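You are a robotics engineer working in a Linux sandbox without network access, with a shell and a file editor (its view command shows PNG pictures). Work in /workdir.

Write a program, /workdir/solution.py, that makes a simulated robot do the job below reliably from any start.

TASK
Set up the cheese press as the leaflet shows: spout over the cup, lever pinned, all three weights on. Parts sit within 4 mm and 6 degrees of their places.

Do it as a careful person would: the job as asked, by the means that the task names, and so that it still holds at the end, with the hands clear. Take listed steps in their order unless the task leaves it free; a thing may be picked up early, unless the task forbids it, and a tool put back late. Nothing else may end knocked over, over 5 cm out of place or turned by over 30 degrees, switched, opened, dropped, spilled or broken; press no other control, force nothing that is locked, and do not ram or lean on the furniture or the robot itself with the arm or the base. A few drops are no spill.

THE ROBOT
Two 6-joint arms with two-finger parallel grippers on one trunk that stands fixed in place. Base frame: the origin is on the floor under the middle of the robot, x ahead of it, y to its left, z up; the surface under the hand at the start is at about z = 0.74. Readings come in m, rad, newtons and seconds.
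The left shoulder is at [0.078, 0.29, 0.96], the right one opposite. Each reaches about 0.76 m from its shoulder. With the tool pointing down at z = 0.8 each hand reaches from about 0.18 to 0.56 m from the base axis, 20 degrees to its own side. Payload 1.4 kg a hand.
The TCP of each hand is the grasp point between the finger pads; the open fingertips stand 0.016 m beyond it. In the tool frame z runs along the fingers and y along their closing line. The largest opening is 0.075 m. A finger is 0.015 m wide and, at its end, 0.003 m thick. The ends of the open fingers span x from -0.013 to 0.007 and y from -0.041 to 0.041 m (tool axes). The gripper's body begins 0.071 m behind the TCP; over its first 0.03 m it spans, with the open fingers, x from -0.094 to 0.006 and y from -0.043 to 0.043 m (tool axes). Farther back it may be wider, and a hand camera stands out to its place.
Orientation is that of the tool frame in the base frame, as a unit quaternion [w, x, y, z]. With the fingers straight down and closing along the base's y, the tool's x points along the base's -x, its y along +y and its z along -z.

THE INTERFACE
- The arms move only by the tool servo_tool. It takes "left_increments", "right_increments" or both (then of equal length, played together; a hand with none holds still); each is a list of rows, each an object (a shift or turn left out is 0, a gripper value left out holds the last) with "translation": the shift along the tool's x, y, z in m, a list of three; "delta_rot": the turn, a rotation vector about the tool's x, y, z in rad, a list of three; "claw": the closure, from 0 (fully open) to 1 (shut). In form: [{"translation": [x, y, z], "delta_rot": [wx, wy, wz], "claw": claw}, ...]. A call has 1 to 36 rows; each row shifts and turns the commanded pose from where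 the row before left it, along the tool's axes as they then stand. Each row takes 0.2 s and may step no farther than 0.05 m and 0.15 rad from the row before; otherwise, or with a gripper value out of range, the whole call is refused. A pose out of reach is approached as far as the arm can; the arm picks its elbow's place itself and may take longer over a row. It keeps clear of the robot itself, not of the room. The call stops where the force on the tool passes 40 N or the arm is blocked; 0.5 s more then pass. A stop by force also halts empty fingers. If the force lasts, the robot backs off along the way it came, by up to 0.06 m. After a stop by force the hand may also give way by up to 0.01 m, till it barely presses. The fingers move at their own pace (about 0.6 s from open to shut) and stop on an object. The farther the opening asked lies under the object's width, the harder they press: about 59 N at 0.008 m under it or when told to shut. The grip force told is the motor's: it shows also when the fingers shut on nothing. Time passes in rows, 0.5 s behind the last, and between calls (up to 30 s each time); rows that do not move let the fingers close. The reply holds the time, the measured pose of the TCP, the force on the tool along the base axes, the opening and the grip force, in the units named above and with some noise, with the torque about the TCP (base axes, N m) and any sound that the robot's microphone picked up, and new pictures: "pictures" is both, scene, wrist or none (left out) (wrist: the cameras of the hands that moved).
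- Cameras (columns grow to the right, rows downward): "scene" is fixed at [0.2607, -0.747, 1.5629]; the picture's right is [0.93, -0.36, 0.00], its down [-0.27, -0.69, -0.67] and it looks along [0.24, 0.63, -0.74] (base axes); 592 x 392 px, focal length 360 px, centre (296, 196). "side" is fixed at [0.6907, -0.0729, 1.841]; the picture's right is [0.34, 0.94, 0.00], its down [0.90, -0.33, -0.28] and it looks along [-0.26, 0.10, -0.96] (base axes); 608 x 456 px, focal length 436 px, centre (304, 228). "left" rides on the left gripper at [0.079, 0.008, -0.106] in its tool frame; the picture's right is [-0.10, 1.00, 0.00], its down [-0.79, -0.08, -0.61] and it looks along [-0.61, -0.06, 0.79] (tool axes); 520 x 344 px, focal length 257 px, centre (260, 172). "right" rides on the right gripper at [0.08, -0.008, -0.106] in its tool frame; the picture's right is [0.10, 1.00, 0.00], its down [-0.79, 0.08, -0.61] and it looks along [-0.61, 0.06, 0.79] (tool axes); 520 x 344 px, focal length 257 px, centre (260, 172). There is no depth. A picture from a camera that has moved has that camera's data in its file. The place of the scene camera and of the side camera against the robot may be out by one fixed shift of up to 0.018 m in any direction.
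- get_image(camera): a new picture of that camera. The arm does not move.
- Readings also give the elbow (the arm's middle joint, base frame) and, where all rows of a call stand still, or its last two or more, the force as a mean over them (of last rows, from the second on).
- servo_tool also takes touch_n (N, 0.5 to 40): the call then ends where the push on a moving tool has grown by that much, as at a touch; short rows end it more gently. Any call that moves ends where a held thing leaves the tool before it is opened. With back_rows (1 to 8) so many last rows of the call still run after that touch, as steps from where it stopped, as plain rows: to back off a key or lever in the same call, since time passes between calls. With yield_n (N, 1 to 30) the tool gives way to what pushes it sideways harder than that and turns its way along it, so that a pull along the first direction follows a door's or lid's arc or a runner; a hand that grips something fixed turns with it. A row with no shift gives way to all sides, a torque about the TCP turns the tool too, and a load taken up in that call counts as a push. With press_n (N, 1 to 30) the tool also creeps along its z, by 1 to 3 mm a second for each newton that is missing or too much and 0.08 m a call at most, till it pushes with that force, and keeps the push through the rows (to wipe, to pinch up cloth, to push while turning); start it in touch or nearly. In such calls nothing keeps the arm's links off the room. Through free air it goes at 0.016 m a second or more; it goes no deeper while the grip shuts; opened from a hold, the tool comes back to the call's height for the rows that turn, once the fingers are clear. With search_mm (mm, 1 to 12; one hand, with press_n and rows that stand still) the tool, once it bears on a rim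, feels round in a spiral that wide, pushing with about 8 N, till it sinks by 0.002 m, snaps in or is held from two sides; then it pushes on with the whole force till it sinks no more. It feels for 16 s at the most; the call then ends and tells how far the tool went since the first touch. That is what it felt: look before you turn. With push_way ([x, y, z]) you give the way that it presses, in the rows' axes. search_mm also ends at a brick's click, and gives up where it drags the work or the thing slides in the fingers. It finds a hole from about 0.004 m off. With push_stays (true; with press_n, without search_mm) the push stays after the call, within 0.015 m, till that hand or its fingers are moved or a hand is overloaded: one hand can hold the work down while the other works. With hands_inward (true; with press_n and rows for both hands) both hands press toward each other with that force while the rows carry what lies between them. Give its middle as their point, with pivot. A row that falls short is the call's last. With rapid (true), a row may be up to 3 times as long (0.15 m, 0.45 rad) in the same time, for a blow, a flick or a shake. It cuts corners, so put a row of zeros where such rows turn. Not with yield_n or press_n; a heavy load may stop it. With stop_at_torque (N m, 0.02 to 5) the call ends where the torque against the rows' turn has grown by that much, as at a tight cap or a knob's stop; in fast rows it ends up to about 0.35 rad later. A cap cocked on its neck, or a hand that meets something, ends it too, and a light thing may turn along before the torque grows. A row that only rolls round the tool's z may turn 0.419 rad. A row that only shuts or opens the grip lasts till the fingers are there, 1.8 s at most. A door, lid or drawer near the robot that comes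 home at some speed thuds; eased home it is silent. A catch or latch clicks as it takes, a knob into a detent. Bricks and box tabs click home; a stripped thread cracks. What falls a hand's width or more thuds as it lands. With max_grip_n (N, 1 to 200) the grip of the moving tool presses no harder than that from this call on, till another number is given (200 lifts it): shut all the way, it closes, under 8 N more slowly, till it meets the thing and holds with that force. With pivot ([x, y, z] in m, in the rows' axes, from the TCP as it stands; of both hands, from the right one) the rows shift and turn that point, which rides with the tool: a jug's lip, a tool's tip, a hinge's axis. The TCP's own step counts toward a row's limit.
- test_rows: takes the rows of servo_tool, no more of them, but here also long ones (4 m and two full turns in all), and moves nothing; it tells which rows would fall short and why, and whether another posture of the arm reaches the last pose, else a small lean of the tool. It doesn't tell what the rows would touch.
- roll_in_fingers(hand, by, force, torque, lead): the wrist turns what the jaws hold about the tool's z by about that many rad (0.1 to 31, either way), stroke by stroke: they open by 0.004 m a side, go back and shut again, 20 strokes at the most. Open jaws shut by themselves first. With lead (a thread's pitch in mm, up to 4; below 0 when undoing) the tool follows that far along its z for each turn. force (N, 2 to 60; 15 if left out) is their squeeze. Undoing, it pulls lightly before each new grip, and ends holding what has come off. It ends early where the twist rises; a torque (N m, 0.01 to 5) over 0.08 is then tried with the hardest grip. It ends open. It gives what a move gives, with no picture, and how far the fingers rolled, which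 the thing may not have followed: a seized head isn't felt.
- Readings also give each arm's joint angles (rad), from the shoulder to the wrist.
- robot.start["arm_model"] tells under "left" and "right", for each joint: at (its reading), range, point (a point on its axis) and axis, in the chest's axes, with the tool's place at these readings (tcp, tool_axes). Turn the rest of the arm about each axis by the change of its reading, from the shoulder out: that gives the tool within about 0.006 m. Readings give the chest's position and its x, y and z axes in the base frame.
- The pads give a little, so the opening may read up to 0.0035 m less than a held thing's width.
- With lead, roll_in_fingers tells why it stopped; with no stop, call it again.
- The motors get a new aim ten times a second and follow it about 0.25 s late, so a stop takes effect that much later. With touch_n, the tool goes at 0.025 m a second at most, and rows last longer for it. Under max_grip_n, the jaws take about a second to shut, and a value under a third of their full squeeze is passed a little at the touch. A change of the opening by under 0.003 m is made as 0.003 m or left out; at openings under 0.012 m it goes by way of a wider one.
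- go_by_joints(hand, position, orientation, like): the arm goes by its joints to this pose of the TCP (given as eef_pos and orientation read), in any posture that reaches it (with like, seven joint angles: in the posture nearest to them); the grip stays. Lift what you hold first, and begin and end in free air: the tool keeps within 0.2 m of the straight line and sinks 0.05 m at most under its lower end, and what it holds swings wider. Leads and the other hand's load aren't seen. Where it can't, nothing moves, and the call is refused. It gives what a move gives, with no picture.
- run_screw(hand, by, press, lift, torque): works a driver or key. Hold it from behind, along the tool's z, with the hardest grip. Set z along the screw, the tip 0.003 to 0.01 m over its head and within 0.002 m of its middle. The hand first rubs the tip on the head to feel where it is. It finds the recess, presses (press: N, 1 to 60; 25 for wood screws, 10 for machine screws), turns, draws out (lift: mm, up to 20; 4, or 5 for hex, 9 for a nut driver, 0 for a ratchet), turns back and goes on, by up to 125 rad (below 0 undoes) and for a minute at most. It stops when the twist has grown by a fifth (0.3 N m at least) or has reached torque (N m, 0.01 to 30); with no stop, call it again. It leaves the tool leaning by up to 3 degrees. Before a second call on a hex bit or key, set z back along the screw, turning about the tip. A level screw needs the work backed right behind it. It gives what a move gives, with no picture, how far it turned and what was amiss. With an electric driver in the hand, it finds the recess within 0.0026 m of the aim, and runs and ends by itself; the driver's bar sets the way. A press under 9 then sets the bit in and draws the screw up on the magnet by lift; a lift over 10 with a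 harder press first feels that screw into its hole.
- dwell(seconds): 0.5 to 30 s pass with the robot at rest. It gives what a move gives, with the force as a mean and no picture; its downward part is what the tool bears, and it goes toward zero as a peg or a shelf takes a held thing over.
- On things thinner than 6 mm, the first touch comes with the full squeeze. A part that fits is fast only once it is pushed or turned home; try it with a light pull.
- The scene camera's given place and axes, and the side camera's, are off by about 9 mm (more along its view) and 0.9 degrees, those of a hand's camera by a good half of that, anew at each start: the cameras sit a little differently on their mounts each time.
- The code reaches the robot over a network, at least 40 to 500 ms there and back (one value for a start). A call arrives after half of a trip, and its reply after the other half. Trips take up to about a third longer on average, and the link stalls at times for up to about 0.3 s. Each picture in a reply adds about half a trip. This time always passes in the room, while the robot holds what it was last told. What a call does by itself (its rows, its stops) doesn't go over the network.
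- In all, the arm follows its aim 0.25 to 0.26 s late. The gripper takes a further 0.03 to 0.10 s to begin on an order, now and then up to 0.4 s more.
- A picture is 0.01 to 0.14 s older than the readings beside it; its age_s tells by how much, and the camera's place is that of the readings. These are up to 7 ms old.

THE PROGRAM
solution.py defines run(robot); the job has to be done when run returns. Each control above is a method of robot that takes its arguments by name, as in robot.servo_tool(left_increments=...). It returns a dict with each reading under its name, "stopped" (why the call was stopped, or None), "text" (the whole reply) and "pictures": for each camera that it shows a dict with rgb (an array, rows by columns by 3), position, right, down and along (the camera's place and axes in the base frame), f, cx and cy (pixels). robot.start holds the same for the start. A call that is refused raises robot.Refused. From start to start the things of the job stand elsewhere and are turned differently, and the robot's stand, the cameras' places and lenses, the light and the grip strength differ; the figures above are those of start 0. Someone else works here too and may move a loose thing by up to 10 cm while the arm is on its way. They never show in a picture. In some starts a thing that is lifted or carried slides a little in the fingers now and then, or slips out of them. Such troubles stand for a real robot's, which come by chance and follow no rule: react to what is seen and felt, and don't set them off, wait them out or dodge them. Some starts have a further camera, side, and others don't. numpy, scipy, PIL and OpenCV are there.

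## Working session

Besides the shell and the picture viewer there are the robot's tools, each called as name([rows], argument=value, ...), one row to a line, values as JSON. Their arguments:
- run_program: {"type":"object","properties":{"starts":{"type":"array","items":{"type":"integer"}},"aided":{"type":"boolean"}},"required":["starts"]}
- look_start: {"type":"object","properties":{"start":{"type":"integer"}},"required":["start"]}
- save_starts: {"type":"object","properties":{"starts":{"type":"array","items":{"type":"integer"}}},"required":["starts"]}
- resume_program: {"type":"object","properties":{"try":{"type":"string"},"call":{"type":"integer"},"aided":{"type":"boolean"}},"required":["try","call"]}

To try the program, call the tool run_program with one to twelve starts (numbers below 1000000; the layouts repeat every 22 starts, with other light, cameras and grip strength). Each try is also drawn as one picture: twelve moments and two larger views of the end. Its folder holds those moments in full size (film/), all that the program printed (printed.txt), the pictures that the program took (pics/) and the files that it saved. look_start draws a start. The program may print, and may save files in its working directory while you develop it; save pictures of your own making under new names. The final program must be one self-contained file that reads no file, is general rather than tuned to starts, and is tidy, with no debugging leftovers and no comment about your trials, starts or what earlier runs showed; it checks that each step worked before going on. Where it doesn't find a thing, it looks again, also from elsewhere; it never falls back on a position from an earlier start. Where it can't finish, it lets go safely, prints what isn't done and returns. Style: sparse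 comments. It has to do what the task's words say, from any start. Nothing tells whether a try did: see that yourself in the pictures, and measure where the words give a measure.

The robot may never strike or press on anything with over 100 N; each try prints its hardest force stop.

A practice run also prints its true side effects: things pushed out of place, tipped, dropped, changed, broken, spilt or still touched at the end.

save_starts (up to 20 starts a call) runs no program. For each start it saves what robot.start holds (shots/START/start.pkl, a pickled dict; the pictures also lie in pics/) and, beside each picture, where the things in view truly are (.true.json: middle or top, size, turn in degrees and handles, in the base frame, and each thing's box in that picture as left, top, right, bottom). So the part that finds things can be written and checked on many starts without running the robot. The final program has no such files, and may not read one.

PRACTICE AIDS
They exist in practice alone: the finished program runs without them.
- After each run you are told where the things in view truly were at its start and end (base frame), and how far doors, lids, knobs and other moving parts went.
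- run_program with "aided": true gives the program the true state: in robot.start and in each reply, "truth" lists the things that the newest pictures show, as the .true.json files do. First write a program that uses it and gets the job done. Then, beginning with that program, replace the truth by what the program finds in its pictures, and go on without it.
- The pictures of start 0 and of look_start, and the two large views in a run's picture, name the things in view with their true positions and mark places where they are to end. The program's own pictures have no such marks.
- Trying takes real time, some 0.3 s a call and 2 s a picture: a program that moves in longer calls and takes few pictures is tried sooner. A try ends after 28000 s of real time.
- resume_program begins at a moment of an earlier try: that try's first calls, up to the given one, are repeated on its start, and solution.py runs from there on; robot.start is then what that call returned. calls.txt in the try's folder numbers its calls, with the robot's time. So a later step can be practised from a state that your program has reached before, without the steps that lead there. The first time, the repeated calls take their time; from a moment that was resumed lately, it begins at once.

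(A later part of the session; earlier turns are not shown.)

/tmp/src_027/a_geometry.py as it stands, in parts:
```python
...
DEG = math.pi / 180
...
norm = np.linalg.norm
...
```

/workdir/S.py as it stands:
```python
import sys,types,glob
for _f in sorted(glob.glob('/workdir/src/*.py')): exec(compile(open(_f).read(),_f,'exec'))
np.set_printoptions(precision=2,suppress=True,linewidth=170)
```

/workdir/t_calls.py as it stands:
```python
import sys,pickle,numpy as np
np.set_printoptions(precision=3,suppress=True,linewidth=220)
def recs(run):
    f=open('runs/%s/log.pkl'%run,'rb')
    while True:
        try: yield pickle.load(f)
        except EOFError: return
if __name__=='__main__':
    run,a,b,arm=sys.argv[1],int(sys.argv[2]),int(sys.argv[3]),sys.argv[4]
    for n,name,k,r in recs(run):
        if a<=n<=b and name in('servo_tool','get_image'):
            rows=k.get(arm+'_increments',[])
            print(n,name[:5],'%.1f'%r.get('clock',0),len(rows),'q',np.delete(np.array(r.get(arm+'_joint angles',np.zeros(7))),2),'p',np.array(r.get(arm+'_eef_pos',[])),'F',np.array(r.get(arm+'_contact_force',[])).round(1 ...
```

```bash
cd /workdir; cp dev/final_027.txt solution.py; grep -n "STEP\|TROUBLE\|MISLAID base\|REGAIN\|!!" runs/028_start233/log.txt | cut -c1-150; awk '/STEP lever$/{p=1} p' runs/028_start233/log.txt | sed -n '/FIT lever/,$p' | cut -c1-165
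```

```text
52:  44  127.8 STEP plunger(aside)
132: 113  324.4 STEP lever(aside)
169: 140  399.3 STEP spindle(aside)
195: 161  455.1 STEP cup
230: 185  506.7 STEP pan
269: 215  577.3   REGAIN pan False 
272: 217  581.4   REGAIN pan False [1.5s]
295: 232  606.0 STEP mold
384: 301  737.7 STEP follower
426: 331  801.0 STEP post
449: 349  846.3   TROUBLE post: the hand is held up
467: 363  887.5   TROUBLE post: the hand is held up
477: 370  908.0   TROUBLE post: the hand is held up
541: 419 1003.2 STEP bar
607: 470 1114.2 STEP plunger
648: 498 1180.9 STEP lever
708: 543 1282.1 STEP pin
 519 1238.4   FIT lever left
 520 1245.7     travel left (0.624 -0.121 0.977) pitch 90 
 521 1245.7     look l bas?0 bar:83 lev:94 rac:68 pos:85 
 522 1253.6     travel right (0.614 0.016 1.056) pitch 52 
 523 1255.0       glide l off [ 0.5  2.4 -3.6  6.6  4.2  3.5] lead [ 1.9 -1.9  2.3] F [-2.   1.6  0.2] 
 524 1256.5       glide l off [-0.1  0.3  0.7  0.  -1.7  4.5] lead [ 2.2 -1.8  2.1] F [-2.4  2.2  0. ] 
 525 1256.5     look l bas?0 bar:75 lev:94 rac:67 pos:82 
 526 1256.5     look r bas:84 lea:97 bar:87 pan:70 lev:82 plu:89 
 527 1259.8       glide l off [-0.7 -1.9 -0.5 -0.3  3.4 -8.8] lead [ 1.7 -1.6  2.3] F [ 0.  -0.2  0.1] 
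 528 1261.2       glide l off [-0.6 -0.  -0.4 -1.2  2.   1.2] lead [ 1.5 -2.3  2. ] F [-0.8  0.1  0.4] 
 529 1262.6       glide l off [-0.5 -0.2 -0.1 -2.3  1.  -0.3] lead [ 1.7 -2.1  2. ] F [-1.1 -0.5  0.3] 
 530 1264.4       glide l off [-0.6 -0.1  5.7 -6.  -4.8 -0.8] lead [ 1.9 -2.  -0.8] F [-0.9  0.7  0.9] 
 531 1266.2       glide l off [-0.3 -0.5  2.7 -5.7 -5.6 -1. ] lead [ 2.1 -1.7 -2.2] F [-0.9  1.3  0.7] 
 532 1268.1       glide l off [-0.2  0.3 -0.5  0.7 -0.6 -0.4] lead [ 2.2 -2.  -2. ] F [-0.8  0.7 -0.4] 
 533 1269.7       glide l off [-0.2  0.3 -2.1  0.5 -1.  -0.4] lead [ 2.2 -2.2 -0.9] F [-4.4  3.9  0.8] 
 533 1269.7     slide True gap -0.1 off [-0.2  0.3 -0.1  0.5 -1.  -0.4] F [-4.4  3.9  0.8] 
 534 1271.5       shove F [array([-0.9,  0.1,  2.4])] 
 535 1273.5       press (1.5,) gap -0.9 off [ 0.7  0.2 -0.5  3.1 -6.1  2.1] F [-1.2  1.7  0.9] 
 536 1274.9       glide l off [ 0.   0.4  2.5 -1.7 -1.8 -0.3] lead [ 2.2 -1.8  2.1] F [ 5.7 -7.1 -3.5] 
 537 1274.9     look l bas:99 bar:73 lev:88 rac:61 pos:71 
 538 1274.9     look r bas:81 lea:99 bar:82 pan:66 lev:82 plu:74 
 538 1274.9     enter True gap 0.2 off [  0.    0.6  -0.3   1.6 -10.9  -1.3] F [ 5.7 -7.1 -3.5] 
 539 1278.3       glide l off [ 0.2  0.2 -1.1  0.3  1.6  0.5] lead [ 2.2 -1.8  2.1] F [-0.5  0.9 -0.5] 
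 540 1279.9     grip left 51.2 -> 51.1 mm 0 N 
 541 1282.1       glide l off [ 2.2  3.   0.3 -2.  -1.7  0.8] lead [ 1.7 -2.6  2.4] F [ 1.2 -0.7 -1.4] 
 542 1282.1     look l bas:96 bar:70 pan:87 lev:89 rac:60 pos:65 
 543 1282.1     look r bas:80 lea:99 bar:81 pan:67 lev:78 plu:67 
 543 1282.1   misfit lever 2.6 mm 3.4 3.4 deg 
 543 1282.1   misfit lever 2.6 mm 3.4 3.4 deg 
 543 1282.1   misfit lever 2.6 mm 3.4 3.4 deg 
 543 1282.1 DONE lever
 543 1282.1   misfit pan 0.8 mm 0.2 0.7 deg 
 543 1282.1 STEP pin
 543 1282.1   plan pin: relay cost 5.1 left (0.442 -0.028 0.760) pitch 15 
 544 1291.8     travel right (0.287 -0.441 1.030) pitch 13 
 544 1291.8   TAKE pin left
 545 1299.8     travel left (0.440 -0.030 0.816) pitch 15 
 546 1299.8     look l bas:70 pan:55 cup:54 wei:90 spi:66 pin:50 
 547 1302.7       glide l off [ 0.4  1.9 -1.3  3.1  4.4  2.3] lead [ 1.1 -0.8  0.1] F [ 0.  -0.6  0.6] 
 548 1302.7     look l bas:68 pan:49 cup:63 wei:92 spi:64 pin:50 
 549 1305.4       glide l off [ 0.6  1.6  0.4 -0.7 -4.   3.9] lead [ 1.9 -0.5 -0.2] F [0.5 0.3 0.6] 
 550 1306.8       glide l off [-0.5  1.3  0.1 -1.5  2.9 -0.5] lead [ 2.5 -1.2 -0.3] F [-1.3  2.2 -0.6] 
 551 1308.2       glide l off [ 1.3  0.4 -1.4  5.7  0.9  0.9] lead [ 1.4 -1.6  0.6] F [-0.9  1.3  0.1] 
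 552 1309.7       glide l off [-0.3  0.5 -2.  -1.7  1.3  1.3] lead [ 1.8 -1.6  2. ] F [-0.1 -0.1 -0.9] 
 553 1311.3     grip left 0.0 -> 19.8 mm 60 N 
 554 1313.5       glide l off [-1.1  0.8 -1.   3.8  4.6 -1.2] lead [ 2.1 -2.4  2.5] F [ 0.6  1.6 -2. ] 
 555 1313.5     look l bas:69 pan:66 cup:49 wei:92 spi:68 pin:80 
 555 1313.5   plan pin: relay cost 5.1 left (0.441 -0.027 0.803) pitch 15 
 555 1313.5   PUT_DOWN pin left
 556 1321.7     travel left (0.532 0.408 0.792) pitch 16 
 557 1321.7     look l bas?0 pin:78 
 558 1324.1       glide l off [ 2.1  1.3  1.   0.5 -7.9  0.7] lead [ 3.4 -1.7  1.7] F [-0.5 -0.3 -0.8] 
 559 1325.6       glide l off [-0.8  0.4 -2.5 -2.8  3.7  0.5] lead [ 4.3 -1.1  3.4] F [-0.5 -0.1 -1.2] 
 560 1327.1       glide l off [-1.3  0.3 -0.8 -1.8  1.1 -0. ] lead [ 5.  -1.5  3.7] F [ 0.2  0.9 -0.7] 
 561 1329.5       glide l off [  2.3   1.1   5.6   3.6 -11.3   1.2] lead [ 5.  -1.5  3.7] F [1.5 0.7 1.4] 
 562 1331.0       glide l off [-0.3  0.3 -0.1  0.9 -1.4  0.2] lead [ 5.  -1.5  3.7] F [-4.9 -0.9  1.3] 
 563 1332.5     grip left 51.8 -> 51.9 mm 0 N 
 564 1334.9       glide l off [ 2.5  1.2  3.4  7.2 -7.7  0. ] lead [ 3.3 -2.5  1.2] F [ 0.7  0.1 -0.7] 
 565 1334.9     look l pin:57 
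 565 1334.9   plan pin: fit cost 2.6 left (0.537 0.415 0.758) pitch 45 
 565 1334.9   TAKE pin left
 567 1347.5     travel left (0.534 0.416 0.812) pitch 45 
 568 1347.5     look l bas:73 bar:67 mol:95 wei:74 spi:68 pin:80 
 569 1350.5       glide l off [ 0.8  2.3  0.   4.2 -3.3  7. ] lead [ 1.2 -2.   0.9] F [ 4.8  3.2 -1.7] 
 570 1350.5     look l bas:72 pan:57 wei:64 spi:71 pin:76 
 571 1353.1       glide l off [-3.5 -1.1 -2.3 -4.7 15.1 -2. ] lead [ 3.6 -1.   2.4] F [-1.1 -0.2  0.6] 
 572 1354.5       glide l off [ 1.5  0.3  0.8  3.3 -3.3 -1.5] lead [ 2.3 -1.1  1.4] F [1.1 0.5 0.3] 
 573 1355.9       glide l off [ 1.1 -0.4  1.  -2.3 -2.5 -1.6] lead [ 1.8 -1.6  0.6] F [ 0.2  0.6 -0.8] 
 574 1357.3       glide l off [-0.1 -0.5 -0.2 -0.9 -0.5 -1.5] lead [ 2.2 -2.4  0.9] F [ 2.2  0.5 -0.1] 
 575 1359.0     grip left 0.0 -> 19.8 mm 60 N 
 576 1361.2       glide l off [-1.3 -0.7 -1.4 -2.3  6.1  1.2] lead [ 2.7 -1.8  1.5] F [ 1.3 -0.7 -1.4] 
 577 1361.2     look l bas:65 bar:81 cup:49 wei:71 spi:68 pin:82 
 577 1361.2   plan pin: fit cost 2.5 left (0.536 0.414 0.802) pitch 45 
 577 1361.2   FIT pin left
 578 1369.6     travel left (0.530 0.111 0.934) pitch 44 
 579 1369.6     look l bas:76 lea:87 bar:70 pan:61 lev:78 pin:80 
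 580 1377.7     travel right (0.506 0.013 0.866) pitch 72 
 581 1379.3       glide l off [-0.8  1.2 -2.2 -1.6  2.3 -2.3] lead [ 2.8 -3.   3.2] F [-0.8  0.6 -1.4] 
 582 1380.7       glide l off [ 0.3  0.8 -0.3  0.8  3.9  0.7] lead [ 3.2 -2.1  3.4] F [-4.5  3.  -2.3] 
 583 1380.7     look l bas:73 lea:86 bar:68 pan:68 lev:82 pin:76 
 584 1380.7     look r bas:75 bar:80 pan:65 lev:84 pos:63 cup:60 pin:85 
 585 1384.1       glide l off [-0.3 -0.3 -0.4  3.5 -2.9 -3.2] lead [ 2.9 -3.3  3.7] F [-1.6  0.7 -1.4] 
 586 1385.7       glide l off [-0.2  0.1  0.2  0.3  2.8 -0.9] lead [ 3.  -3.2  3.5] F [-0.8  0.2 -1. ] 
 587 1387.4       glide l off [-0.4 -0.1 -0.3 -0.6  3.1 -0.2] lead [ 3.2 -3.1  3.7] F [-1.3  1.7 -1.8] 
 587 1387.4     slide True gap 32.9 off [ 0.  -0.1 -0.3 -0.6  3.1 -0.2] F [-1.3  1.7 -1.8] 
 587 1387.4   THREAD
 588 1387.4     look l bas:75 lea:86 bar:65 pan:73 lev:81 pin:76 
 589 1387.4     look r bas:75 bar:78 pan:66 lev:84 pos:65 cup:59 pin:82 
 589 1387.4   TAKE lever right
 590 1394.2     travel right (0.580 -0.149 0.915) pitch 93 
 591 1394.2     look r bas:96 lea:94 bar:82 lev:95 rac:65 pos:76 
 592 1396.9       glide r off [-0.  -1.1 -1.   1.8 -2.1 -5.3] lead [ 0.6 -1.5  1.3] F [-1.  -1.1  1. ] 
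 593 1396.9     look r bas:73 lea:94 bar:81 lev:96 rac:46 pos:77 
 594 1399.3       glide r off [-0.6 -1.2  0.6  1.7 -0.  -4.1] lead [ 0.9 -0.7  0.7] F [-1.4  0.1  0.5] 
 595 1400.8       glide r off [ 0.1 -0.1 -0.1  1.   2.7  0.6] lead [ 1.2 -1.   0.8] F [-2.5 -0.2  0.9] 
 596 1402.4     grip right 0.0 -> 19.4 mm 60 N 
 597 1402.4     look l bas:72 lea:84 bar:63 pan:64 lev:77 pin:74 
 598 1402.4     look r bas:99 lea:77 bar:81 lev:89 rac:62 pos:82 pin?0 
 599 1405.8       glide r off [-0.1  0.7  1.   0.6 -4.8  0.4] lead [ 1.1 -1.  -0. ] F [ 2.7  0.1 -3. ] 
 600 1407.4       glide r off [ 0.  -0.2  1.2  0.5 -5.   0.7] lead [ 0.6  0.5 -0.9] F [ 3.6  0.6 -3.2] 
 601 1408.8       glide r off [-0.  -0.2  0.5  0.3 -3.6  0.6] lead [ 0.5  0.9 -1.1] F [ 0.4  0.6 -0.1] 
 602 1410.3       glide r off [ 0.  -0.3  0.5 -1.7  2.4 -1.4] lead [ 0.4  1.1 -1.5] F [-2.  -1.1  1.7] 
 603 1410.3     look l bas:73 lea:85 bar:63 pan:67 lev:83 pin:80 
 604 1410.3     look r bas:98 lea:93 bar:72 lev:89 rac:67 pos:85 pin?0 
 605 1413.7       glide r off [-0.1  0.7  0.8 -0.6  1.4 -1.2] lead [ 0.6  0.3 -1.7] F [ 0.1 -0.3  0. ] 
 606 1415.1       glide r off [ 0.3  0.5  0.2  1.6  2.3 -0.7] lead [ 0.2  0.3 -2.1] F [-0.7  0.6  0.5] 
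 607 1416.5       glide r off [ 0.1  0.5  0.4  1.6 -2.6 -0.6] lead [ 0.1 -0.1 -2.3] F [-1.   0.1  0.9] 
 608 1417.9       glide r off [ 0.3 -0.6  0.3  2.1 -2.  -1.7] lead [-0.   0.4 -2.3] F [-1.1 -0.2 -0.7] 
 609 1419.6       glide l off [-5.9  0.3  0.1  2.2 14.6 -0.9] lead [ 6.1 -3.2  3.6] F [-3.9  1.   0.3] 
 610 1421.3       shove F [array([-2.7, -0.2,  0.5]), array([-0.2,  0.4,  0.4])] 
 611 1423.1       press (np.float64(2.0), False) gap 29.8 off [ 0.   1.3 -0.   6.3  3.5  4.4] F [-2.2  0.  -1.6] 
 612 1430.0       shove F [array([-0.3,  0.2, -0.9]), array([ 2.7,  0.7, -2.3])] 
 613 1431.6       press (np.float64(2.0), True) gap 20.3 off [-0.   0.1  0.3  1.3 -2.7  4.6] F [-1.9  0.9 -1.4] 
 613 1431.6     slide True gap 20.3 off [-0.   0.1  0.3  1.3 -2.7  4.6] F [-1.9  0.9 -1.4] 
 614 1433.1       glide r off [ 0.2  0.2  0.2 -0.6 -4.1  0.3] lead [-0.   0.4 -2.3] F [-0.9  0.4 -0.5] 
 615 1434.8     grip right 52.0 -> 52.2 mm 0 N 
 616 1436.8       glide r off [-3.4  1.7 -2.8 -5.8  4.6 12.3] lead [ 2.4 -0.1 -0.1] F [-0.7  1.2  0.1] 
 617 1444.5     travel right (0.546 -0.023 0.959) pitch 93 
 618 1444.5     look l bas:74 bar:67 pan:75 lev:81 pos:73 pin:79 
 619 1444.5     look r bas:78 bar:97 lev:91 pos:96 plu:72 pin:90 
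 619 1444.5   threaded True gap 20.1 off [ 0.  -0.4  0.3  1.3  4.4  3.8] F [-0.3  0.9 -1.3] [2.7s]
 620 1448.0       glide l off [-1.3 -0.3  1.   0.5  3.1  4.7] lead [ 3.9 -3.   3.1] F [-2.6  0.6 -2.1] 
 621 1449.7       glide l off [-0.9  0.3  0.  -0.8 -1.2 -0.6] lead [ 4.3 -3.1  3.1] F [-2.7  0.2 -1.4] 
 622 1451.5       glide l off [ 0.3  0.1  0.5  0.2 -2.5  0.3] lead [ 4.1 -3.1  2.8] F [-1.9  0.8 -1.3] 
 622 1451.5     slide True gap 0.0 off [-0.   0.1  0.5  0.2 -2.5  0.3] F [-1.9  0.8 -1.3] 
 623 1453.1       shove F [array([-5. ,  1.7, -0.9])] 
 624 1454.7       press (1.5,) gap -0.2 off [ 0.1  0.6 -0.1  2.1  6.4 -0.7] F [ 0.1 -1.4  0.2] 
 625 1456.3       glide l off [-0.3 -0.2 -0.1 -0.4  1.7 -1.2] lead [ 3.2 -2.1  3.4] F [-2.   0.7  0.1] 
 626 1456.3     look l bas:75 bar:74 pan:71 lev:80 pos:79 pin:84 
 627 1456.3     look r bas:81 bar:93 lev:77 pos:89 plu:69 pin:79 
 627 1456.3     enter True gap 0.2 off [ 0.1 -0.1 -0.3  2.7  8.3 -2.6] F [-2.   0.7  0.1] [3.5s]
 628 1459.5       glide l off [-0.3 -0.   0.3 -0.5 -1.1  0.1] lead [ 3.2 -2.1  3.4] F [ 2.3 -1.1  0. ] 
 629 1461.1     grip left 51.8 -> 51.7 mm 0 N 
 630 1463.4       glide l off [ 2.7  2.7  3.2  1.7 -9.2  7.2] lead [ 1.8 -2.9  1.3] F [ 1.3 -0.3  0.4] 
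 631 1463.4     look l bas:78 lea:89 bar:74 pan:71 lev:83 pos:74 pin:64 
 632 1463.4     look r bas:79 bar:86 lev:89 pos:76 plu:72 pin:76 
 632 1463.4   misfit pin 1.0 mm 1.2 0.0 deg 
 632 1463.4   misfit pin 1.0 mm 1.2 0.0 deg 
 632 1463.4   misfit pin 1.0 mm 1.2 0.0 deg 
 632 1463.4 DONE pin
 632 1463.4   misfit pan 0.8 mm 0.2 0.7 deg 
 632 1463.4 END cpu 103 mem 369
```

```bash
cd /workdir; sed -n 426,541p runs/028_start233/log.txt | cut -c1-165; python - <<'E'
from S import *
from t_calls import recs
last=None
for n,name,k,r in recs('028_start233'):
    if name=='look' and 'base' in r['things']:
        T=r['things']['base']; p=np.r_[T[:2,3]*1e3,math.atan2(T[1,0],T[0,0])/DEG]
        if last is None or norm(p-last)>3: print(n,k,p); last=p
E
```

```text
 331  801.0 STEP post
 331  801.0   plan post: fit cost 0.5 right (0.686 -0.447 0.838) pitch 60 
 332  808.6     travel left (0.290 0.444 1.030) pitch 11 
 332  808.6   TAKE post right
 333  813.8     travel right (0.684 -0.450 0.888) pitch 60 
 334  813.8     look r pos:80 
 335  816.6       glide r off [-0.5 -2.2  0.4 -0.1 -0.1 -4.3] lead [0.5 1.9 0.9] F [-5.2  0.4  1.7] 
 336  816.6     look r pos:76 
 337  819.1       glide r off [-1.4 -0.2 -1.2 -1.4  1.9  0.2] lead [1.5 1.9 1.7] F [ 0.  -0.4 -0.1] 
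 338  820.6       glide r off [-1.2  0.2 -1.6 -1.2  3.8  1.2] lead [2.3 1.7 2.8] F [-2.3  1.1  0.3] 
 339  821.9       glide r off [-0.2  0.6 -1.3 -1.6  3.2  0.8] lead [2.4 1.3 3.7] F [-0.9 -0.8  0.4] 
 340  823.4       glide r off [ 0.2  0.7 -0.6  1.3  0.4  0. ] lead [2.2 1.6 3.5] F [-0.3 -1.2 -0.7] 
 341  825.1     grip right 0.0 -> 33.4 mm 60 N 
 342  827.4       glide r off [-3.3  0.6 -7.5  4.8 20.4 -0.8] lead [4.  2.1 7.1] F [ 5.  -1.1 -2.9] 
 343  827.4     look r bas?0 pos:73 
 343  827.4   plan post: fit cost 0.4 right (0.683 -0.446 0.876) pitch 59 
 343  827.4   FIT post right
 344  833.7     travel right (0.640 -0.131 0.909) pitch 61 
 345  833.7     look r bas?0 lea:90 mol:85 fol:85 pos:64 
 346  841.0     travel left (0.497 0.008 0.879) pitch 36 
 347  842.8       glide r off [   3.9  -38.1   11.2 -107.3  -32.2  -66.8] lead [-7.1 16.  -6.8] F [ 4.8 -3.8  1.5] 
 348  844.2       glide r off [   1.8  -37.6    2.5 -100.4   -6.7  -53.5] lead [-8.7 16.  -7.6] F [-6.2 -9.   2. ] 
 349  846.3       glide r off [-4.2 -3.8 -7.3 -8.8  8.8  2.6] lead [-3.6  8.   0.5] F [-4.4 -1.8  1.8] 
 349  846.3   TROUBLE post: the hand is held up
 349  846.3   plan post: fit cost 0.7 right (0.634 -0.136 0.892) pitch 57 
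 350  852.4     travel left (0.290 0.442 1.029) pitch 11 
 350  852.4   FIT post right
 351  854.7     travel right (0.634 -0.132 0.893) pitch 54 
 352  854.7     look r bas:94 lea:82 mol:55 pan:78 fol:57 pos:63 
 353  862.0     travel left (0.519 0.032 0.903) pitch 38 
 354  863.5       glide r off [  -1.7  -40.7   -7.1 -135.8    8.5  -48.9] lead [ 2.5 16.  13.8] F [-1.9 -5.6 -1.8] 
 355  864.9       glide r off [  -1.5  -40.1   -6.9 -123.9   15.1  -33.6] lead [ 1.8 16.  16. ] F [-1.2 -6.5 -1.6] 
 356  867.0       glide r off [ -0.7  -2.7  -1.2  -5.9 -14.7  10.7] lead [2.1 8.  8. ] F [-4.1 -2.  -0.9] 
 356  867.0   WITHDRAW post gap 23.6
 357  870.5       glide r off [  -1.9  -39.7   -5.9 -121.5   13.7  -35.5] lead [ 2.4 16.  10.7] F [-2.  -6.  -1.4] 
 358  872.4       shove F [array([ 2.1, -5.2, -0.5])] 
 359  874.5       press (np.float64(-2.0), False) gap 24.1 off [  -1.   -38.7   -0.6 -122.     6.4  -38.4] F [-0.8 -6.2  0.5] 
 361  884.0       shove F [array([-1.8, -2.4, -2.4])] 
 362  885.9       press (np.float64(-2.0), True) gap 30.1 off [  2.4 -18.9   0.  -57.6 -20.9 -20.1] F [ 1.3 -3.3 -2. ] 
 362  885.9     slide True gap 30.1 off [  2.4 -18.9   0.  -57.6 -20.9 -20.1] F [ 1.3 -3.3 -2. ] 
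 363  887.5       glide r off [  0.7 -18.7  -9.9 -58.   -3.6 -14.4] lead [ 1.6 13.8  8.5] F [-0.4 -3.4 -2.3] 
 363  887.5   TROUBLE post: the hand is held up
 363  887.5   plan post: fit cost 3.0 right (0.641 -0.113 0.903) pitch 50 
 364  893.6     travel left (0.288 0.442 1.030) pitch 11 
 364  893.6   FIT post right
 365  895.4     travel right (0.640 -0.113 0.906) pitch 49 
 366  895.4     look r bas:79 lea:83 pos:66 
 367  903.1     travel left (0.498 0.009 0.871) pitch 21 
 368  904.6       glide r off [ -2.5 -21.5  -0.2 -68.6   6.9 -14.7] lead [ 1.5 16.   8.4] F [ 0.9 -3.3 -1.5] 
 369  906.2       glide r off [ -2.1 -21.8  -1.1 -61.2   9.4 -14.1] lead [ 3.  16.   9.3] F [-7.1 -6.6 -0.1] 
 370  908.0       glide r off [-0.7 -2.  -3.3 -6.2 -4.5  5.9] lead [0.3 8.  8. ] F [ 3.4 -0.6 -0.9] 
 370  908.0   TROUBLE post: the hand is held up
 370  908.0   plan post: relay cost 2.7 right (0.638 -0.119 0.898) pitch 52 
 371  914.2     travel left (0.290 0.442 1.029) pitch 11 
 371  914.2   PUT_DOWN post right
 372  920.2     travel right (0.423 -0.442 0.876) pitch 52 
 373  920.2     look r bas:86 bar:91 lev:93 rac:77 pos:63 
 374  922.7       glide r off [  7.1  -4.1  10.6 -16.5 -41.1  -1.4] lead [-3.   2.  -3.4] F [-2.8  1.2  3. ] 
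 375  924.1       glide r off [  7.2  -3.8  10.3 -20.4 -41.3  -0.3] lead [ -8.4   4.6 -10.6] F [-0.4 -0.6  3.5] 
 376  925.5       glide r off [  7.8  -3.8  10.2 -18.  -41.8   0.4] lead [-14.2   7.3 -16. ] F [-2.  -0.2  5.5] 
 377  927.0       glide r off [  7.6  -3.5  10.3 -21.5 -50.5   1.6] lead [-16.   10.4 -16. ] F [-0.4 -0.3  5.4] 
 378  928.9       glide r off [  0.5  -0.6   0.9  -4.5 -10.   -1.2] lead [ 2.5 -0.2  4. ] F [ 0.2 -0.3 -0.6] 
 379  930.4       glide r off [-0.2  0.3  0.7 -3.7 -7.3 -0.5] lead [ 2.5 -0.2  4. ] F [ 1.6 -0.6 -1.3] 
 380  931.9     grip right 65.3 -> 65.2 mm 0 N 
 381  933.9       glide r off [  0.4   0.3   2.2  -5.  -12.1  -0.6] lead [ 2.2 -0.3  2.6] F [-0.3  0.6 -0.6] 
 382  933.9     look r rac:81 pos:38 
 382  933.9   plan post: fit cost 0.7 right (0.426 -0.444 0.857) pitch 64 
 382  933.9   TAKE post right
 383  937.4     travel right (0.427 -0.445 0.913) pitch 64 
 384  937.4     look r rac:89 pos:39 
 385  940.2       glide r off [-0.8  1.2 -3.5 -1.1  3.3 -4. ] lead [ 0.9 -0.7  2.6] F [ 0.3 -1.3  0.3] 
 386  941.6       glide r off [ 0.4  1.5  0.7  0.7 -0.1  5.3] lead [ 0.9 -1.1  2.1] F [0.4 0.3 0.5] 
 387  941.6     look r bar:96 rac:67 pos:59 
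 388  944.1       glide r off [-1.1 -1.6 -2.3 -3.3  3.7 -7.9] lead [1.7 0.1 3.7] F [-2.   1.5  2.1] 
 389  945.5       glide r off [-1.1  1.5 -0.8  5.   7.2  8. ] lead [ 1.8 -1.4  3.7] F [-0.3  0.6 -0.4] 
 390  947.0       glide r off [ 1.2 -1.6  2.1 -6.3 -8.  -5.6] lead [ 0.8 -1.   2.9] F [-0.7 -1.3  1.5] 
 391  948.5       glide r off [-0.1  1.4 -0.4  5.6  2.4  8.7] lead [ 1.1 -1.8  3.2] F [-0.9  0.9  0.6] 
 392  950.3     grip right 0.0 -> 33.3 mm 60 N 
 393  952.8       glide r off [-1.4  0.5 -2.7  4.5  8.9 -0.3] lead [ 1.8 -1.9  4.5] F [ 2.1 -1.3 -2.8] 
 394  952.8     look r bas?0 rac:76 pos:76 
 394  952.8   plan post: fit cost 0.3 right (0.424 -0.442 0.898) pitch 62 
 394  952.8   FIT post right
 395  960.0     travel right (0.628 -0.080 0.904) pitch 62 
 396  960.0     look r bas?0 lea:88 mol:83 fol:66 pos:69 
 397  967.2     travel left (0.497 0.057 0.845) pitch 34 
 398  968.7       glide r off [  1.1   0.7   5.7   4.1 -14.4  -1.9] lead [ 1.6  0.5 -2.6] F [-1.2 -1.3 -0.8] 
 399  970.1       glide r off [ 1.5  1.8  3.1  3.5 -9.5  0.6] lead [ 0.5 -0.9 -4.7] F [-1.4 -0.9  0.2] 
 400  970.1     look r bas?0 lea:94 mol:72 fol:78 pos:70 
 401  970.1     look l bas:75 lea:88 mol:68 pan:62 pos:65 spi:94 
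 402  973.5       glide r off [ -2.1   0.8  -5.5 -11.5   6.4   3. ] lead [ 1.6 -0.4 -1. ] F [-2.4 -0.3 -0.8] 
 403  974.9       glide r off [-1.9  0.2 -4.4 -3.5 14.   0.8] lead [ 2.9 -0.7  1. ] F [-2.2 -1.  -2. ] 
 404  976.3       glide r off [-0.9 -0.3 -3.6  1.5  8.4  2.8] lead [ 3.6 -0.3  3.9] F [-0.1  1.1 -1.5] 
 405  977.7       glide r off [-0.2 -0.6 -2.2 -3.3  4.9 -4.3] lead [ 4.3 -1.4  5.5] F [2.4 0.3 0.1] 
 406  981.2       shove F [array([-0.3,  0.3,  0. ])] 
 407  987.1       shove F [array([4.8, 1.5, 1.8])] 
 407  987.1     tip_in True gap 11.5 off [  4.8  -7.   -0.5  56.2  50.8 -11.3] F [4.8 1.5 1.8] 
 408  989.3       glide r off [ 0.7 -1.4  2.3  5.4  3.9 -1.5] lead [ 3.6 -0.8  0.9] F [-0.6 -0.6 -0.9] 
 409  991.1       glide r off [ 0.8 -1.4  3.   2.7 -4.5 -3.8] lead [ 3.1 -0.1 -0.7] F [-1.3  0.3  2.1] 
 409  991.1     slide True gap 2.4 off [ 0.8 -1.4  0.   2.7 -4.5 -3.8] F [-1.3  0.3  2.1] 
 410  993.1       shove F [array([-5. , -1.8,  2.4])] 
 411  995.0       press (1.5,) gap 2.0 off [ 0.5 -0.4  0.  -3.4 -5.4 -2.1] F [-2.5 -1.8  0.4] 
 412  996.4       glide r off [-0.1 -0.2  0.5 -1.5 -0.4  1. ] lead [ 0.5 -0.9 -4.7] F [ 0.4  0.6 -1.4] 
 413  996.4     look r bas?0 lea:94 mol:75 pan:54 fol:47 pos:78 
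 414  996.4     look l bas:68 lea:93 mol:56 pan:51 pos:66 spi:95 
 414  996.4     enter True gap 1.5 off [ 3.  -0.8 -0.   4.9 13.9 -2.2] F [ 0.4  0.6 -1.4] 
 415  999.6       glide r off [ 0.   0.   0.1 -0.  -0.6 -0.1] lead [ 0.5 -0.9 -4.7] F [0.9 0.4 0.4] 
 416 1001.2     grip right 65.3 -> 65.2 mm 0 N 
 417 1003.2       glide r off [-2.3 -1.7 -7.5 -3.8  8.8 -0.3] lead [2.  0.5 0.3] F [ 0.1  0.1 -0.9] 
 418 1003.2     look r bas?0 lea:97 mol:53 fol:59 pos:82 
 419 1003.2     look l bas:74 lea:91 mol:51 pan:61 pos:66 spi:92 
 419 1003.2   misfit post 0.7 mm 0.6 0.7 deg 
 419 1003.2   misfit post 0.7 mm 0.6 0.7 deg 
 419 1003.2   misfit post 0.7 mm 0.6 0.7 deg 
 419 1003.2 DONE post
 419 1003.2   misfit pan 0.7 mm 0.1 0.8 deg 
 419 1003.2 STEP bar
13 right [635.442  -4.716 -90.216]
35 left [636.492  -9.869 -90.401]
46 right [634.597  -5.556 -90.25 ]
373 right [628.275  13.06  -87.806]
396 right [631.909  15.157 -88.77 ]
401 left [634.285  16.99  -90.097]
```

```bash
cd /workdir && cmp solution.py dev/final_027.txt && echo same && wc -l solution.py && ls runs | tail -15 && sed -n 420,545p runs/028_start233/log.txt
```

```text
same
2785 solution.py
024_start228
025_start222
026_start222
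026_start224
027_start229
027_start230
027_start231
027_start232
027_start233
027_start234
027_start235
027_start236
027_start237
027_start238
028_start233
 331  801.0     look l bas:76 lea:98 bar:79 mol:61 pan:79 fol:82 
 331  801.0   misfit follower 2.2 mm 0.1 0.0 deg 
 331  801.0   misfit follower 2.2 mm 0.1 0.0 deg 
 331  801.0   misfit follower 2.2 mm 0.1 0.0 deg 
 331  801.0 DONE follower
 331  801.0   misfit pan 0.8 mm 0.1 0.8 deg 
 331  801.0 STEP post
 331  801.0   plan post: fit cost 0.5 right (0.686 -0.447 0.838) pitch 60 
 332  808.6     travel left (0.290 0.444 1.030) pitch 11 
 332  808.6   TAKE post right
 333  813.8     travel right (0.684 -0.450 0.888) pitch 60 
 334  813.8     look r pos:80 
 335  816.6       glide r off [-0.5 -2.2  0.4 -0.1 -0.1 -4.3] lead [0.5 1.9 0.9] F [-5.2  0.4  1.7] 
 336  816.6     look r pos:76 
 337  819.1       glide r off [-1.4 -0.2 -1.2 -1.4  1.9  0.2] lead [1.5 1.9 1.7] F [ 0.  -0.4 -0.1] 
 338  820.6       glide r off [-1.2  0.2 -1.6 -1.2  3.8  1.2] lead [2.3 1.7 2.8] F [-2.3  1.1  0.3] 
 339  821.9       glide r off [-0.2  0.6 -1.3 -1.6  3.2  0.8] lead [2.4 1.3 3.7] F [-0.9 -0.8  0.4] 
 340  823.4       glide r off [ 0.2  0.7 -0.6  1.3  0.4  0. ] lead [2.2 1.6 3.5] F [-0.3 -1.2 -0.7] 
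 341  825.1     grip right 0.0 -> 33.4 mm 60 N 
 342  827.4       glide r off [-3.3  0.6 -7.5  4.8 20.4 -0.8] lead [4.  2.1 7.1] F [ 5.  -1.1 -2.9] 
 343  827.4     look r bas?0 pos:73 
 343  827.4   plan post: fit cost 0.4 right (0.683 -0.446 0.876) pitch 59 
 343  827.4   FIT post right
 344  833.7     travel right (0.640 -0.131 0.909) pitch 61 
 345  833.7     look r bas?0 lea:90 mol:85 fol:85 pos:64 
 346  841.0     travel left (0.497 0.008 0.879) pitch 36 
 347  842.8       glide r off [   3.9  -38.1   11.2 -107.3  -32.2  -66.8] lead [-7.1 16.  -6.8] F [ 4.8 -3.8  1.5] 
 348  844.2       glide r off [   1.8  -37.6    2.5 -100.4   -6.7  -53.5] lead [-8.7 16.  -7.6] F [-6.2 -9.   2. ] 
 349  846.3       glide r off [-4.2 -3.8 -7.3 -8.8  8.8  2.6] lead [-3.6  8.   0.5] F [-4.4 -1.8  1.8] 
 349  846.3   TROUBLE post: the hand is held up
 349  846.3   plan post: fit cost 0.7 right (0.634 -0.136 0.892) pitch 57 
 350  852.4     travel left (0.290 0.442 1.029) pitch 11 
 350  852.4   FIT post right
 351  854.7     travel right (0.634 -0.132 0.893) pitch 54 
 352  854.7     look r bas:94 lea:82 mol:55 pan:78 fol:57 pos:63 
 353  862.0     travel left (0.519 0.032 0.903) pitch 38 
 354  863.5       glide r off [  -1.7  -40.7   -7.1 -135.8    8.5  -48.9] lead [ 2.5 16.  13.8] F [-1.9 -5.6 -1.8] 
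 355  864.9       glide r off [  -1.5  -40.1   -6.9 -123.9   15.1  -33.6] lead [ 1.8 16.  16. ] F [-1.2 -6.5 -1.6] 
 356  867.0       glide r off [ -0.7  -2.7  -1.2  -5.9 -14.7  10.7] lead [2.1 8.  8. ] F [-4.1 -2.  -0.9] 
 356  867.0   WITHDRAW post gap 23.6
 357  870.5       glide r off [  -1.9  -39.7   -5.9 -121.5   13.7  -35.5] lead [ 2.4 16.  10.7] F [-2.  -6.  -1.4] 
 358  872.4       shove F [array([ 2.1, -5.2, -0.5])] 
 359  874.5       press (np.float64(-2.0), False) gap 24.1 off [  -1.   -38.7   -0.6 -122.     6.4  -38.4] F [-0.8 -6.2  0.5] 
 361  884.0       shove F [array([-1.8, -2.4, -2.4])] 
 362  885.9       press (np.float64(-2.0), True) gap 30.1 off [  2.4 -18.9   0.  -57.6 -20.9 -20.1] F [ 1.3 -3.3 -2. ] 
 362  885.9     slide True gap 30.1 off [  2.4 -18.9   0.  -57.6 -20.9 -20.1] F [ 1.3 -3.3 -2. ] 
 363  887.5       glide r off [  0.7 -18.7  -9.9 -58.   -3.6 -14.4] lead [ 1.6 13.8  8.5] F [-0.4 -3.4 -2.3] 
 363  887.5   TROUBLE post: the hand is held up
 363  887.5   plan post: fit cost 3.0 right (0.641 -0.113 0.903) pitch 50 
 364  893.6     travel left (0.288 0.442 1.030) pitch 11 
 364  893.6   FIT post right
 365  895.4     travel right (0.640 -0.113 0.906) pitch 49 
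 366  895.4     look r bas:79 lea:83 pos:66 
 367  903.1     travel left (0.498 0.009 0.871) pitch 21 
 368  904.6       glide r off [ -2.5 -21.5  -0.2 -68.6   6.9 -14.7] lead [ 1.5 16.   8.4] F [ 0.9 -3.3 -1.5] 
 369  906.2       glide r off [ -2.1 -21.8  -1.1 -61.2   9.4 -14.1] lead [ 3.  16.   9.3] F [-7.1 -6.6 -0.1] 
 370  908.0       glide r off [-0.7 -2.  -3.3 -6.2 -4.5  5.9] lead [0.3 8.  8. ] F [ 3.4 -0.6 -0.9] 
 370  908.0   TROUBLE post: the hand is held up
 370  908.0   plan post: relay cost 2.7 right (0.638 -0.119 0.898) pitch 52 
 371  914.2     travel left (0.290 0.442 1.029) pitch 11 
 371  914.2   PUT_DOWN post right
 372  920.2     travel right (0.423 -0.442 0.876) pitch 52 
 373  920.2     look r bas:86 bar:91 lev:93 rac:77 pos:63 
 374  922.7       glide r off [  7.1  -4.1  10.6 -16.5 -41.1  -1.4] lead [-3.   2.  -3.4] F [-2.8  1.2  3. ] 
 375  924.1       glide r off [  7.2  -3.8  10.3 -20.4 -41.3  -0.3] lead [ -8.4   4.6 -10.6] F [-0.4 -0.6  3.5] 
 376  925.5       glide r off [  7.8  -3.8  10.2 -18.  -41.8   0.4] lead [-14.2   7.3 -16. ] F [-2.  -0.2  5.5] 
 377  927.0       glide r off [  7.6  -3.5  10.3 -21.5 -50.5   1.6] lead [-16.   10.4 -16. ] F [-0.4 -0.3  5.4] 
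 378  928.9       glide r off [  0.5  -0.6   0.9  -4.5 -10.   -1.2] lead [ 2.5 -0.2  4. ] F [ 0.2 -0.3 -0.6] 
 379  930.4       glide r off [-0.2  0.3  0.7 -3.7 -7.3 -0.5] lead [ 2.5 -0.2  4. ] F [ 1.6 -0.6 -1.3] 
 380  931.9     grip right 65.3 -> 65.2 mm 0 N 
 381  933.9       glide r off [  0.4   0.3   2.2  -5.  -12.1  -0.6] lead [ 2.2 -0.3  2.6] F [-0.3  0.6 -0.6] 
 382  933.9     look r rac:81 pos:38 
 382  933.9   plan post: fit cost 0.7 right (0.426 -0.444 0.857) pitch 64 
 382  933.9   TAKE post right
 383  937.4     travel right (0.427 -0.445 0.913) pitch 64 
 384  937.4     look r rac:89 pos:39 
 385  940.2       glide r off [-0.8  1.2 -3.5 -1.1  3.3 -4. ] lead [ 0.9 -0.7  2.6] F [ 0.3 -1.3  0.3] 
 386  941.6       glide r off [ 0.4  1.5  0.7  0.7 -0.1  5.3] lead [ 0.9 -1.1  2.1] F [0.4 0.3 0.5] 
 387  941.6     look r bar:96 rac:67 pos:59 
 388  944.1       glide r off [-1.1 -1.6 -2.3 -3.3  3.7 -7.9] lead [1.7 0.1 3.7] F [-2.   1.5  2.1] 
 389  945.5       glide r off [-1.1  1.5 -0.8  5.   7.2  8. ] lead [ 1.8 -1.4  3.7] F [-0.3  0.6 -0.4] 
 390  947.0       glide r off [ 1.2 -1.6  2.1 -6.3 -8.  -5.6] lead [ 0.8 -1.   2.9] F [-0.7 -1.3  1.5] 
 391  948.5       glide r off [-0.1  1.4 -0.4  5.6  2.4  8.7] lead [ 1.1 -1.8  3.2] F [-0.9  0.9  0.6] 
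 392  950.3     grip right 0.0 -> 33.3 mm 60 N 
 393  952.8       glide r off [-1.4  0.5 -2.7  4.5  8.9 -0.3] lead [ 1.8 -1.9  4.5] F [ 2.1 -1.3 -2.8] 
 394  952.8     look r bas?0 rac:76 pos:76 
 394  952.8   plan post: fit cost 0.3 right (0.424 -0.442 0.898) pitch 62 
 394  952.8   FIT post right
 395  960.0     travel right (0.628 -0.080 0.904) pitch 62 
 396  960.0     look r bas?0 lea:88 mol:83 fol:66 pos:69 
 397  967.2     travel left (0.497 0.057 0.845) pitch 34 
 398  968.7       glide r off [  1.1   0.7   5.7   4.1 -14.4  -1.9] lead [ 1.6  0.5 -2.6] F [-1.2 -1.3 -0.8] 
 399  970.1       glide r off [ 1.5  1.8  3.1  3.5 -9.5  0.6] lead [ 0.5 -0.9 -4.7] F [-1.4 -0.9  0.2] 
 400  970.1     look r bas?0 lea:94 mol:72 fol:78 pos:70 
 401  970.1     look l bas:75 lea:88 mol:68 pan:62 pos:65 spi:94 
 402  973.5       glide r off [ -2.1   0.8  -5.5 -11.5   6.4   3. ] lead [ 1.6 -0.4 -1. ] F [-2.4 -0.3 -0.8] 
 403  974.9       glide r off [-1.9  0.2 -4.4 -3.5 14.   0.8] lead [ 2.9 -0.7  1. ] F [-2.2 -1.  -2. ] 
 404  976.3       glide r off [-0.9 -0.3 -3.6  1.5  8.4  2.8] lead [ 3.6 -0.3  3.9] F [-0.1  1.1 -1.5] 
 405  977.7       glide r off [-0.2 -0.6 -2.2 -3.3  4.9 -4.3] lead [ 4.3 -1.4  5.5] F [2.4 0.3 0.1] 
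 406  981.2       shove F [array([-0.3,  0.3,  0. ])] 
 407  987.1       shove F [array([4.8, 1.5, 1.8])] 
 407  987.1     tip_in True gap 11.5 off [  4.8  -7.   -0.5  56.2  50.8 -11.3] F [4.8 1.5 1.8] 
 408  989.3       glide r off [ 0.7 -1.4  2.3  5.4  3.9 -1.5] lead [ 3.6 -0.8  0.9] F [-0.6 -0.6 -0.9] 
 409  991.1       glide r off [ 0.8 -1.4  3.   2.7 -4.5 -3.8] lead [ 3.1 -0.1 -0.7] F [-1.3  0.3  2.1] 
 409  991.1     slide True gap 2.4 off [ 0.8 -1.4  0.   2.7 -4.5 -3.8] F [-1.3  0.3  2.1] 
 410  993.1       shove F [array([-5. , -1.8,  2.4])] 
 411  995.0       press (1.5,) gap 2.0 off [ 0.5 -0.4  0.  -3.4 -5.4 -2.1] F [-2.5 -1.8  0.4] 
 412  996.4       glide r off [-0.1 -0.2  0.5 -1.5 -0.4  1. ] lead [ 0.5 -0.9 -4.7] F [ 0.4  0.6 -1.4] 
 413  996.4     look r bas?0 lea:94 mol:75 pan:54 fol:47 pos:78 
 414  996.4     look l bas:68 lea:93 mol:56 pan:51 pos:66 spi:95 
 414  996.4     enter True gap 1.5 off [ 3.  -0.8 -0.   4.9 13.9 -2.2] F [ 0.4  0.6 -1.4] 
 415  999.6       glide r off [ 0.   0.   0.1 -0.  -0.6 -0.1] lead [ 0.5 -0.9 -4.7] F [0.9 0.4 0.4] 
 416 1001.2     grip right 65.3 -> 65.2 mm 0 N 
 417 1003.2       glide r off [-2.3 -1.7 -7.5 -3.8  8.8 -0.3] lead [2.  0.5 0.3] F [ 0.1  0.1 -0.9] 
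 418 1003.2     look r bas?0 lea:97 mol:53 fol:59 pos:82 
 419 1003.2     look l bas:74 lea:91 mol:51 pan:61 pos:66 spi:92 
 419 1003.2   misfit post 0.7 mm 0.6 0.7 deg 
 419 1003.2   misfit post 0.7 mm 0.6 0.7 deg 
 419 1003.2   misfit post 0.7 mm 0.6 0.7 deg 
 419 1003.2 DONE post
 419 1003.2   misfit pan 0.7 mm 0.1 0.8 deg 
 419 1003.2 STEP bar
 419 1003.2   plan bar: handover cost 5.1 right (0.529 -0.328 0.761) pitch 0 
 420 1011.8     travel left (0.289 0.442 1.030) pitch 11 
 420 1011.8   TAKE bar right
 421 1018.5     travel right (0.529 -0.323 0.812) pitch 1 
```

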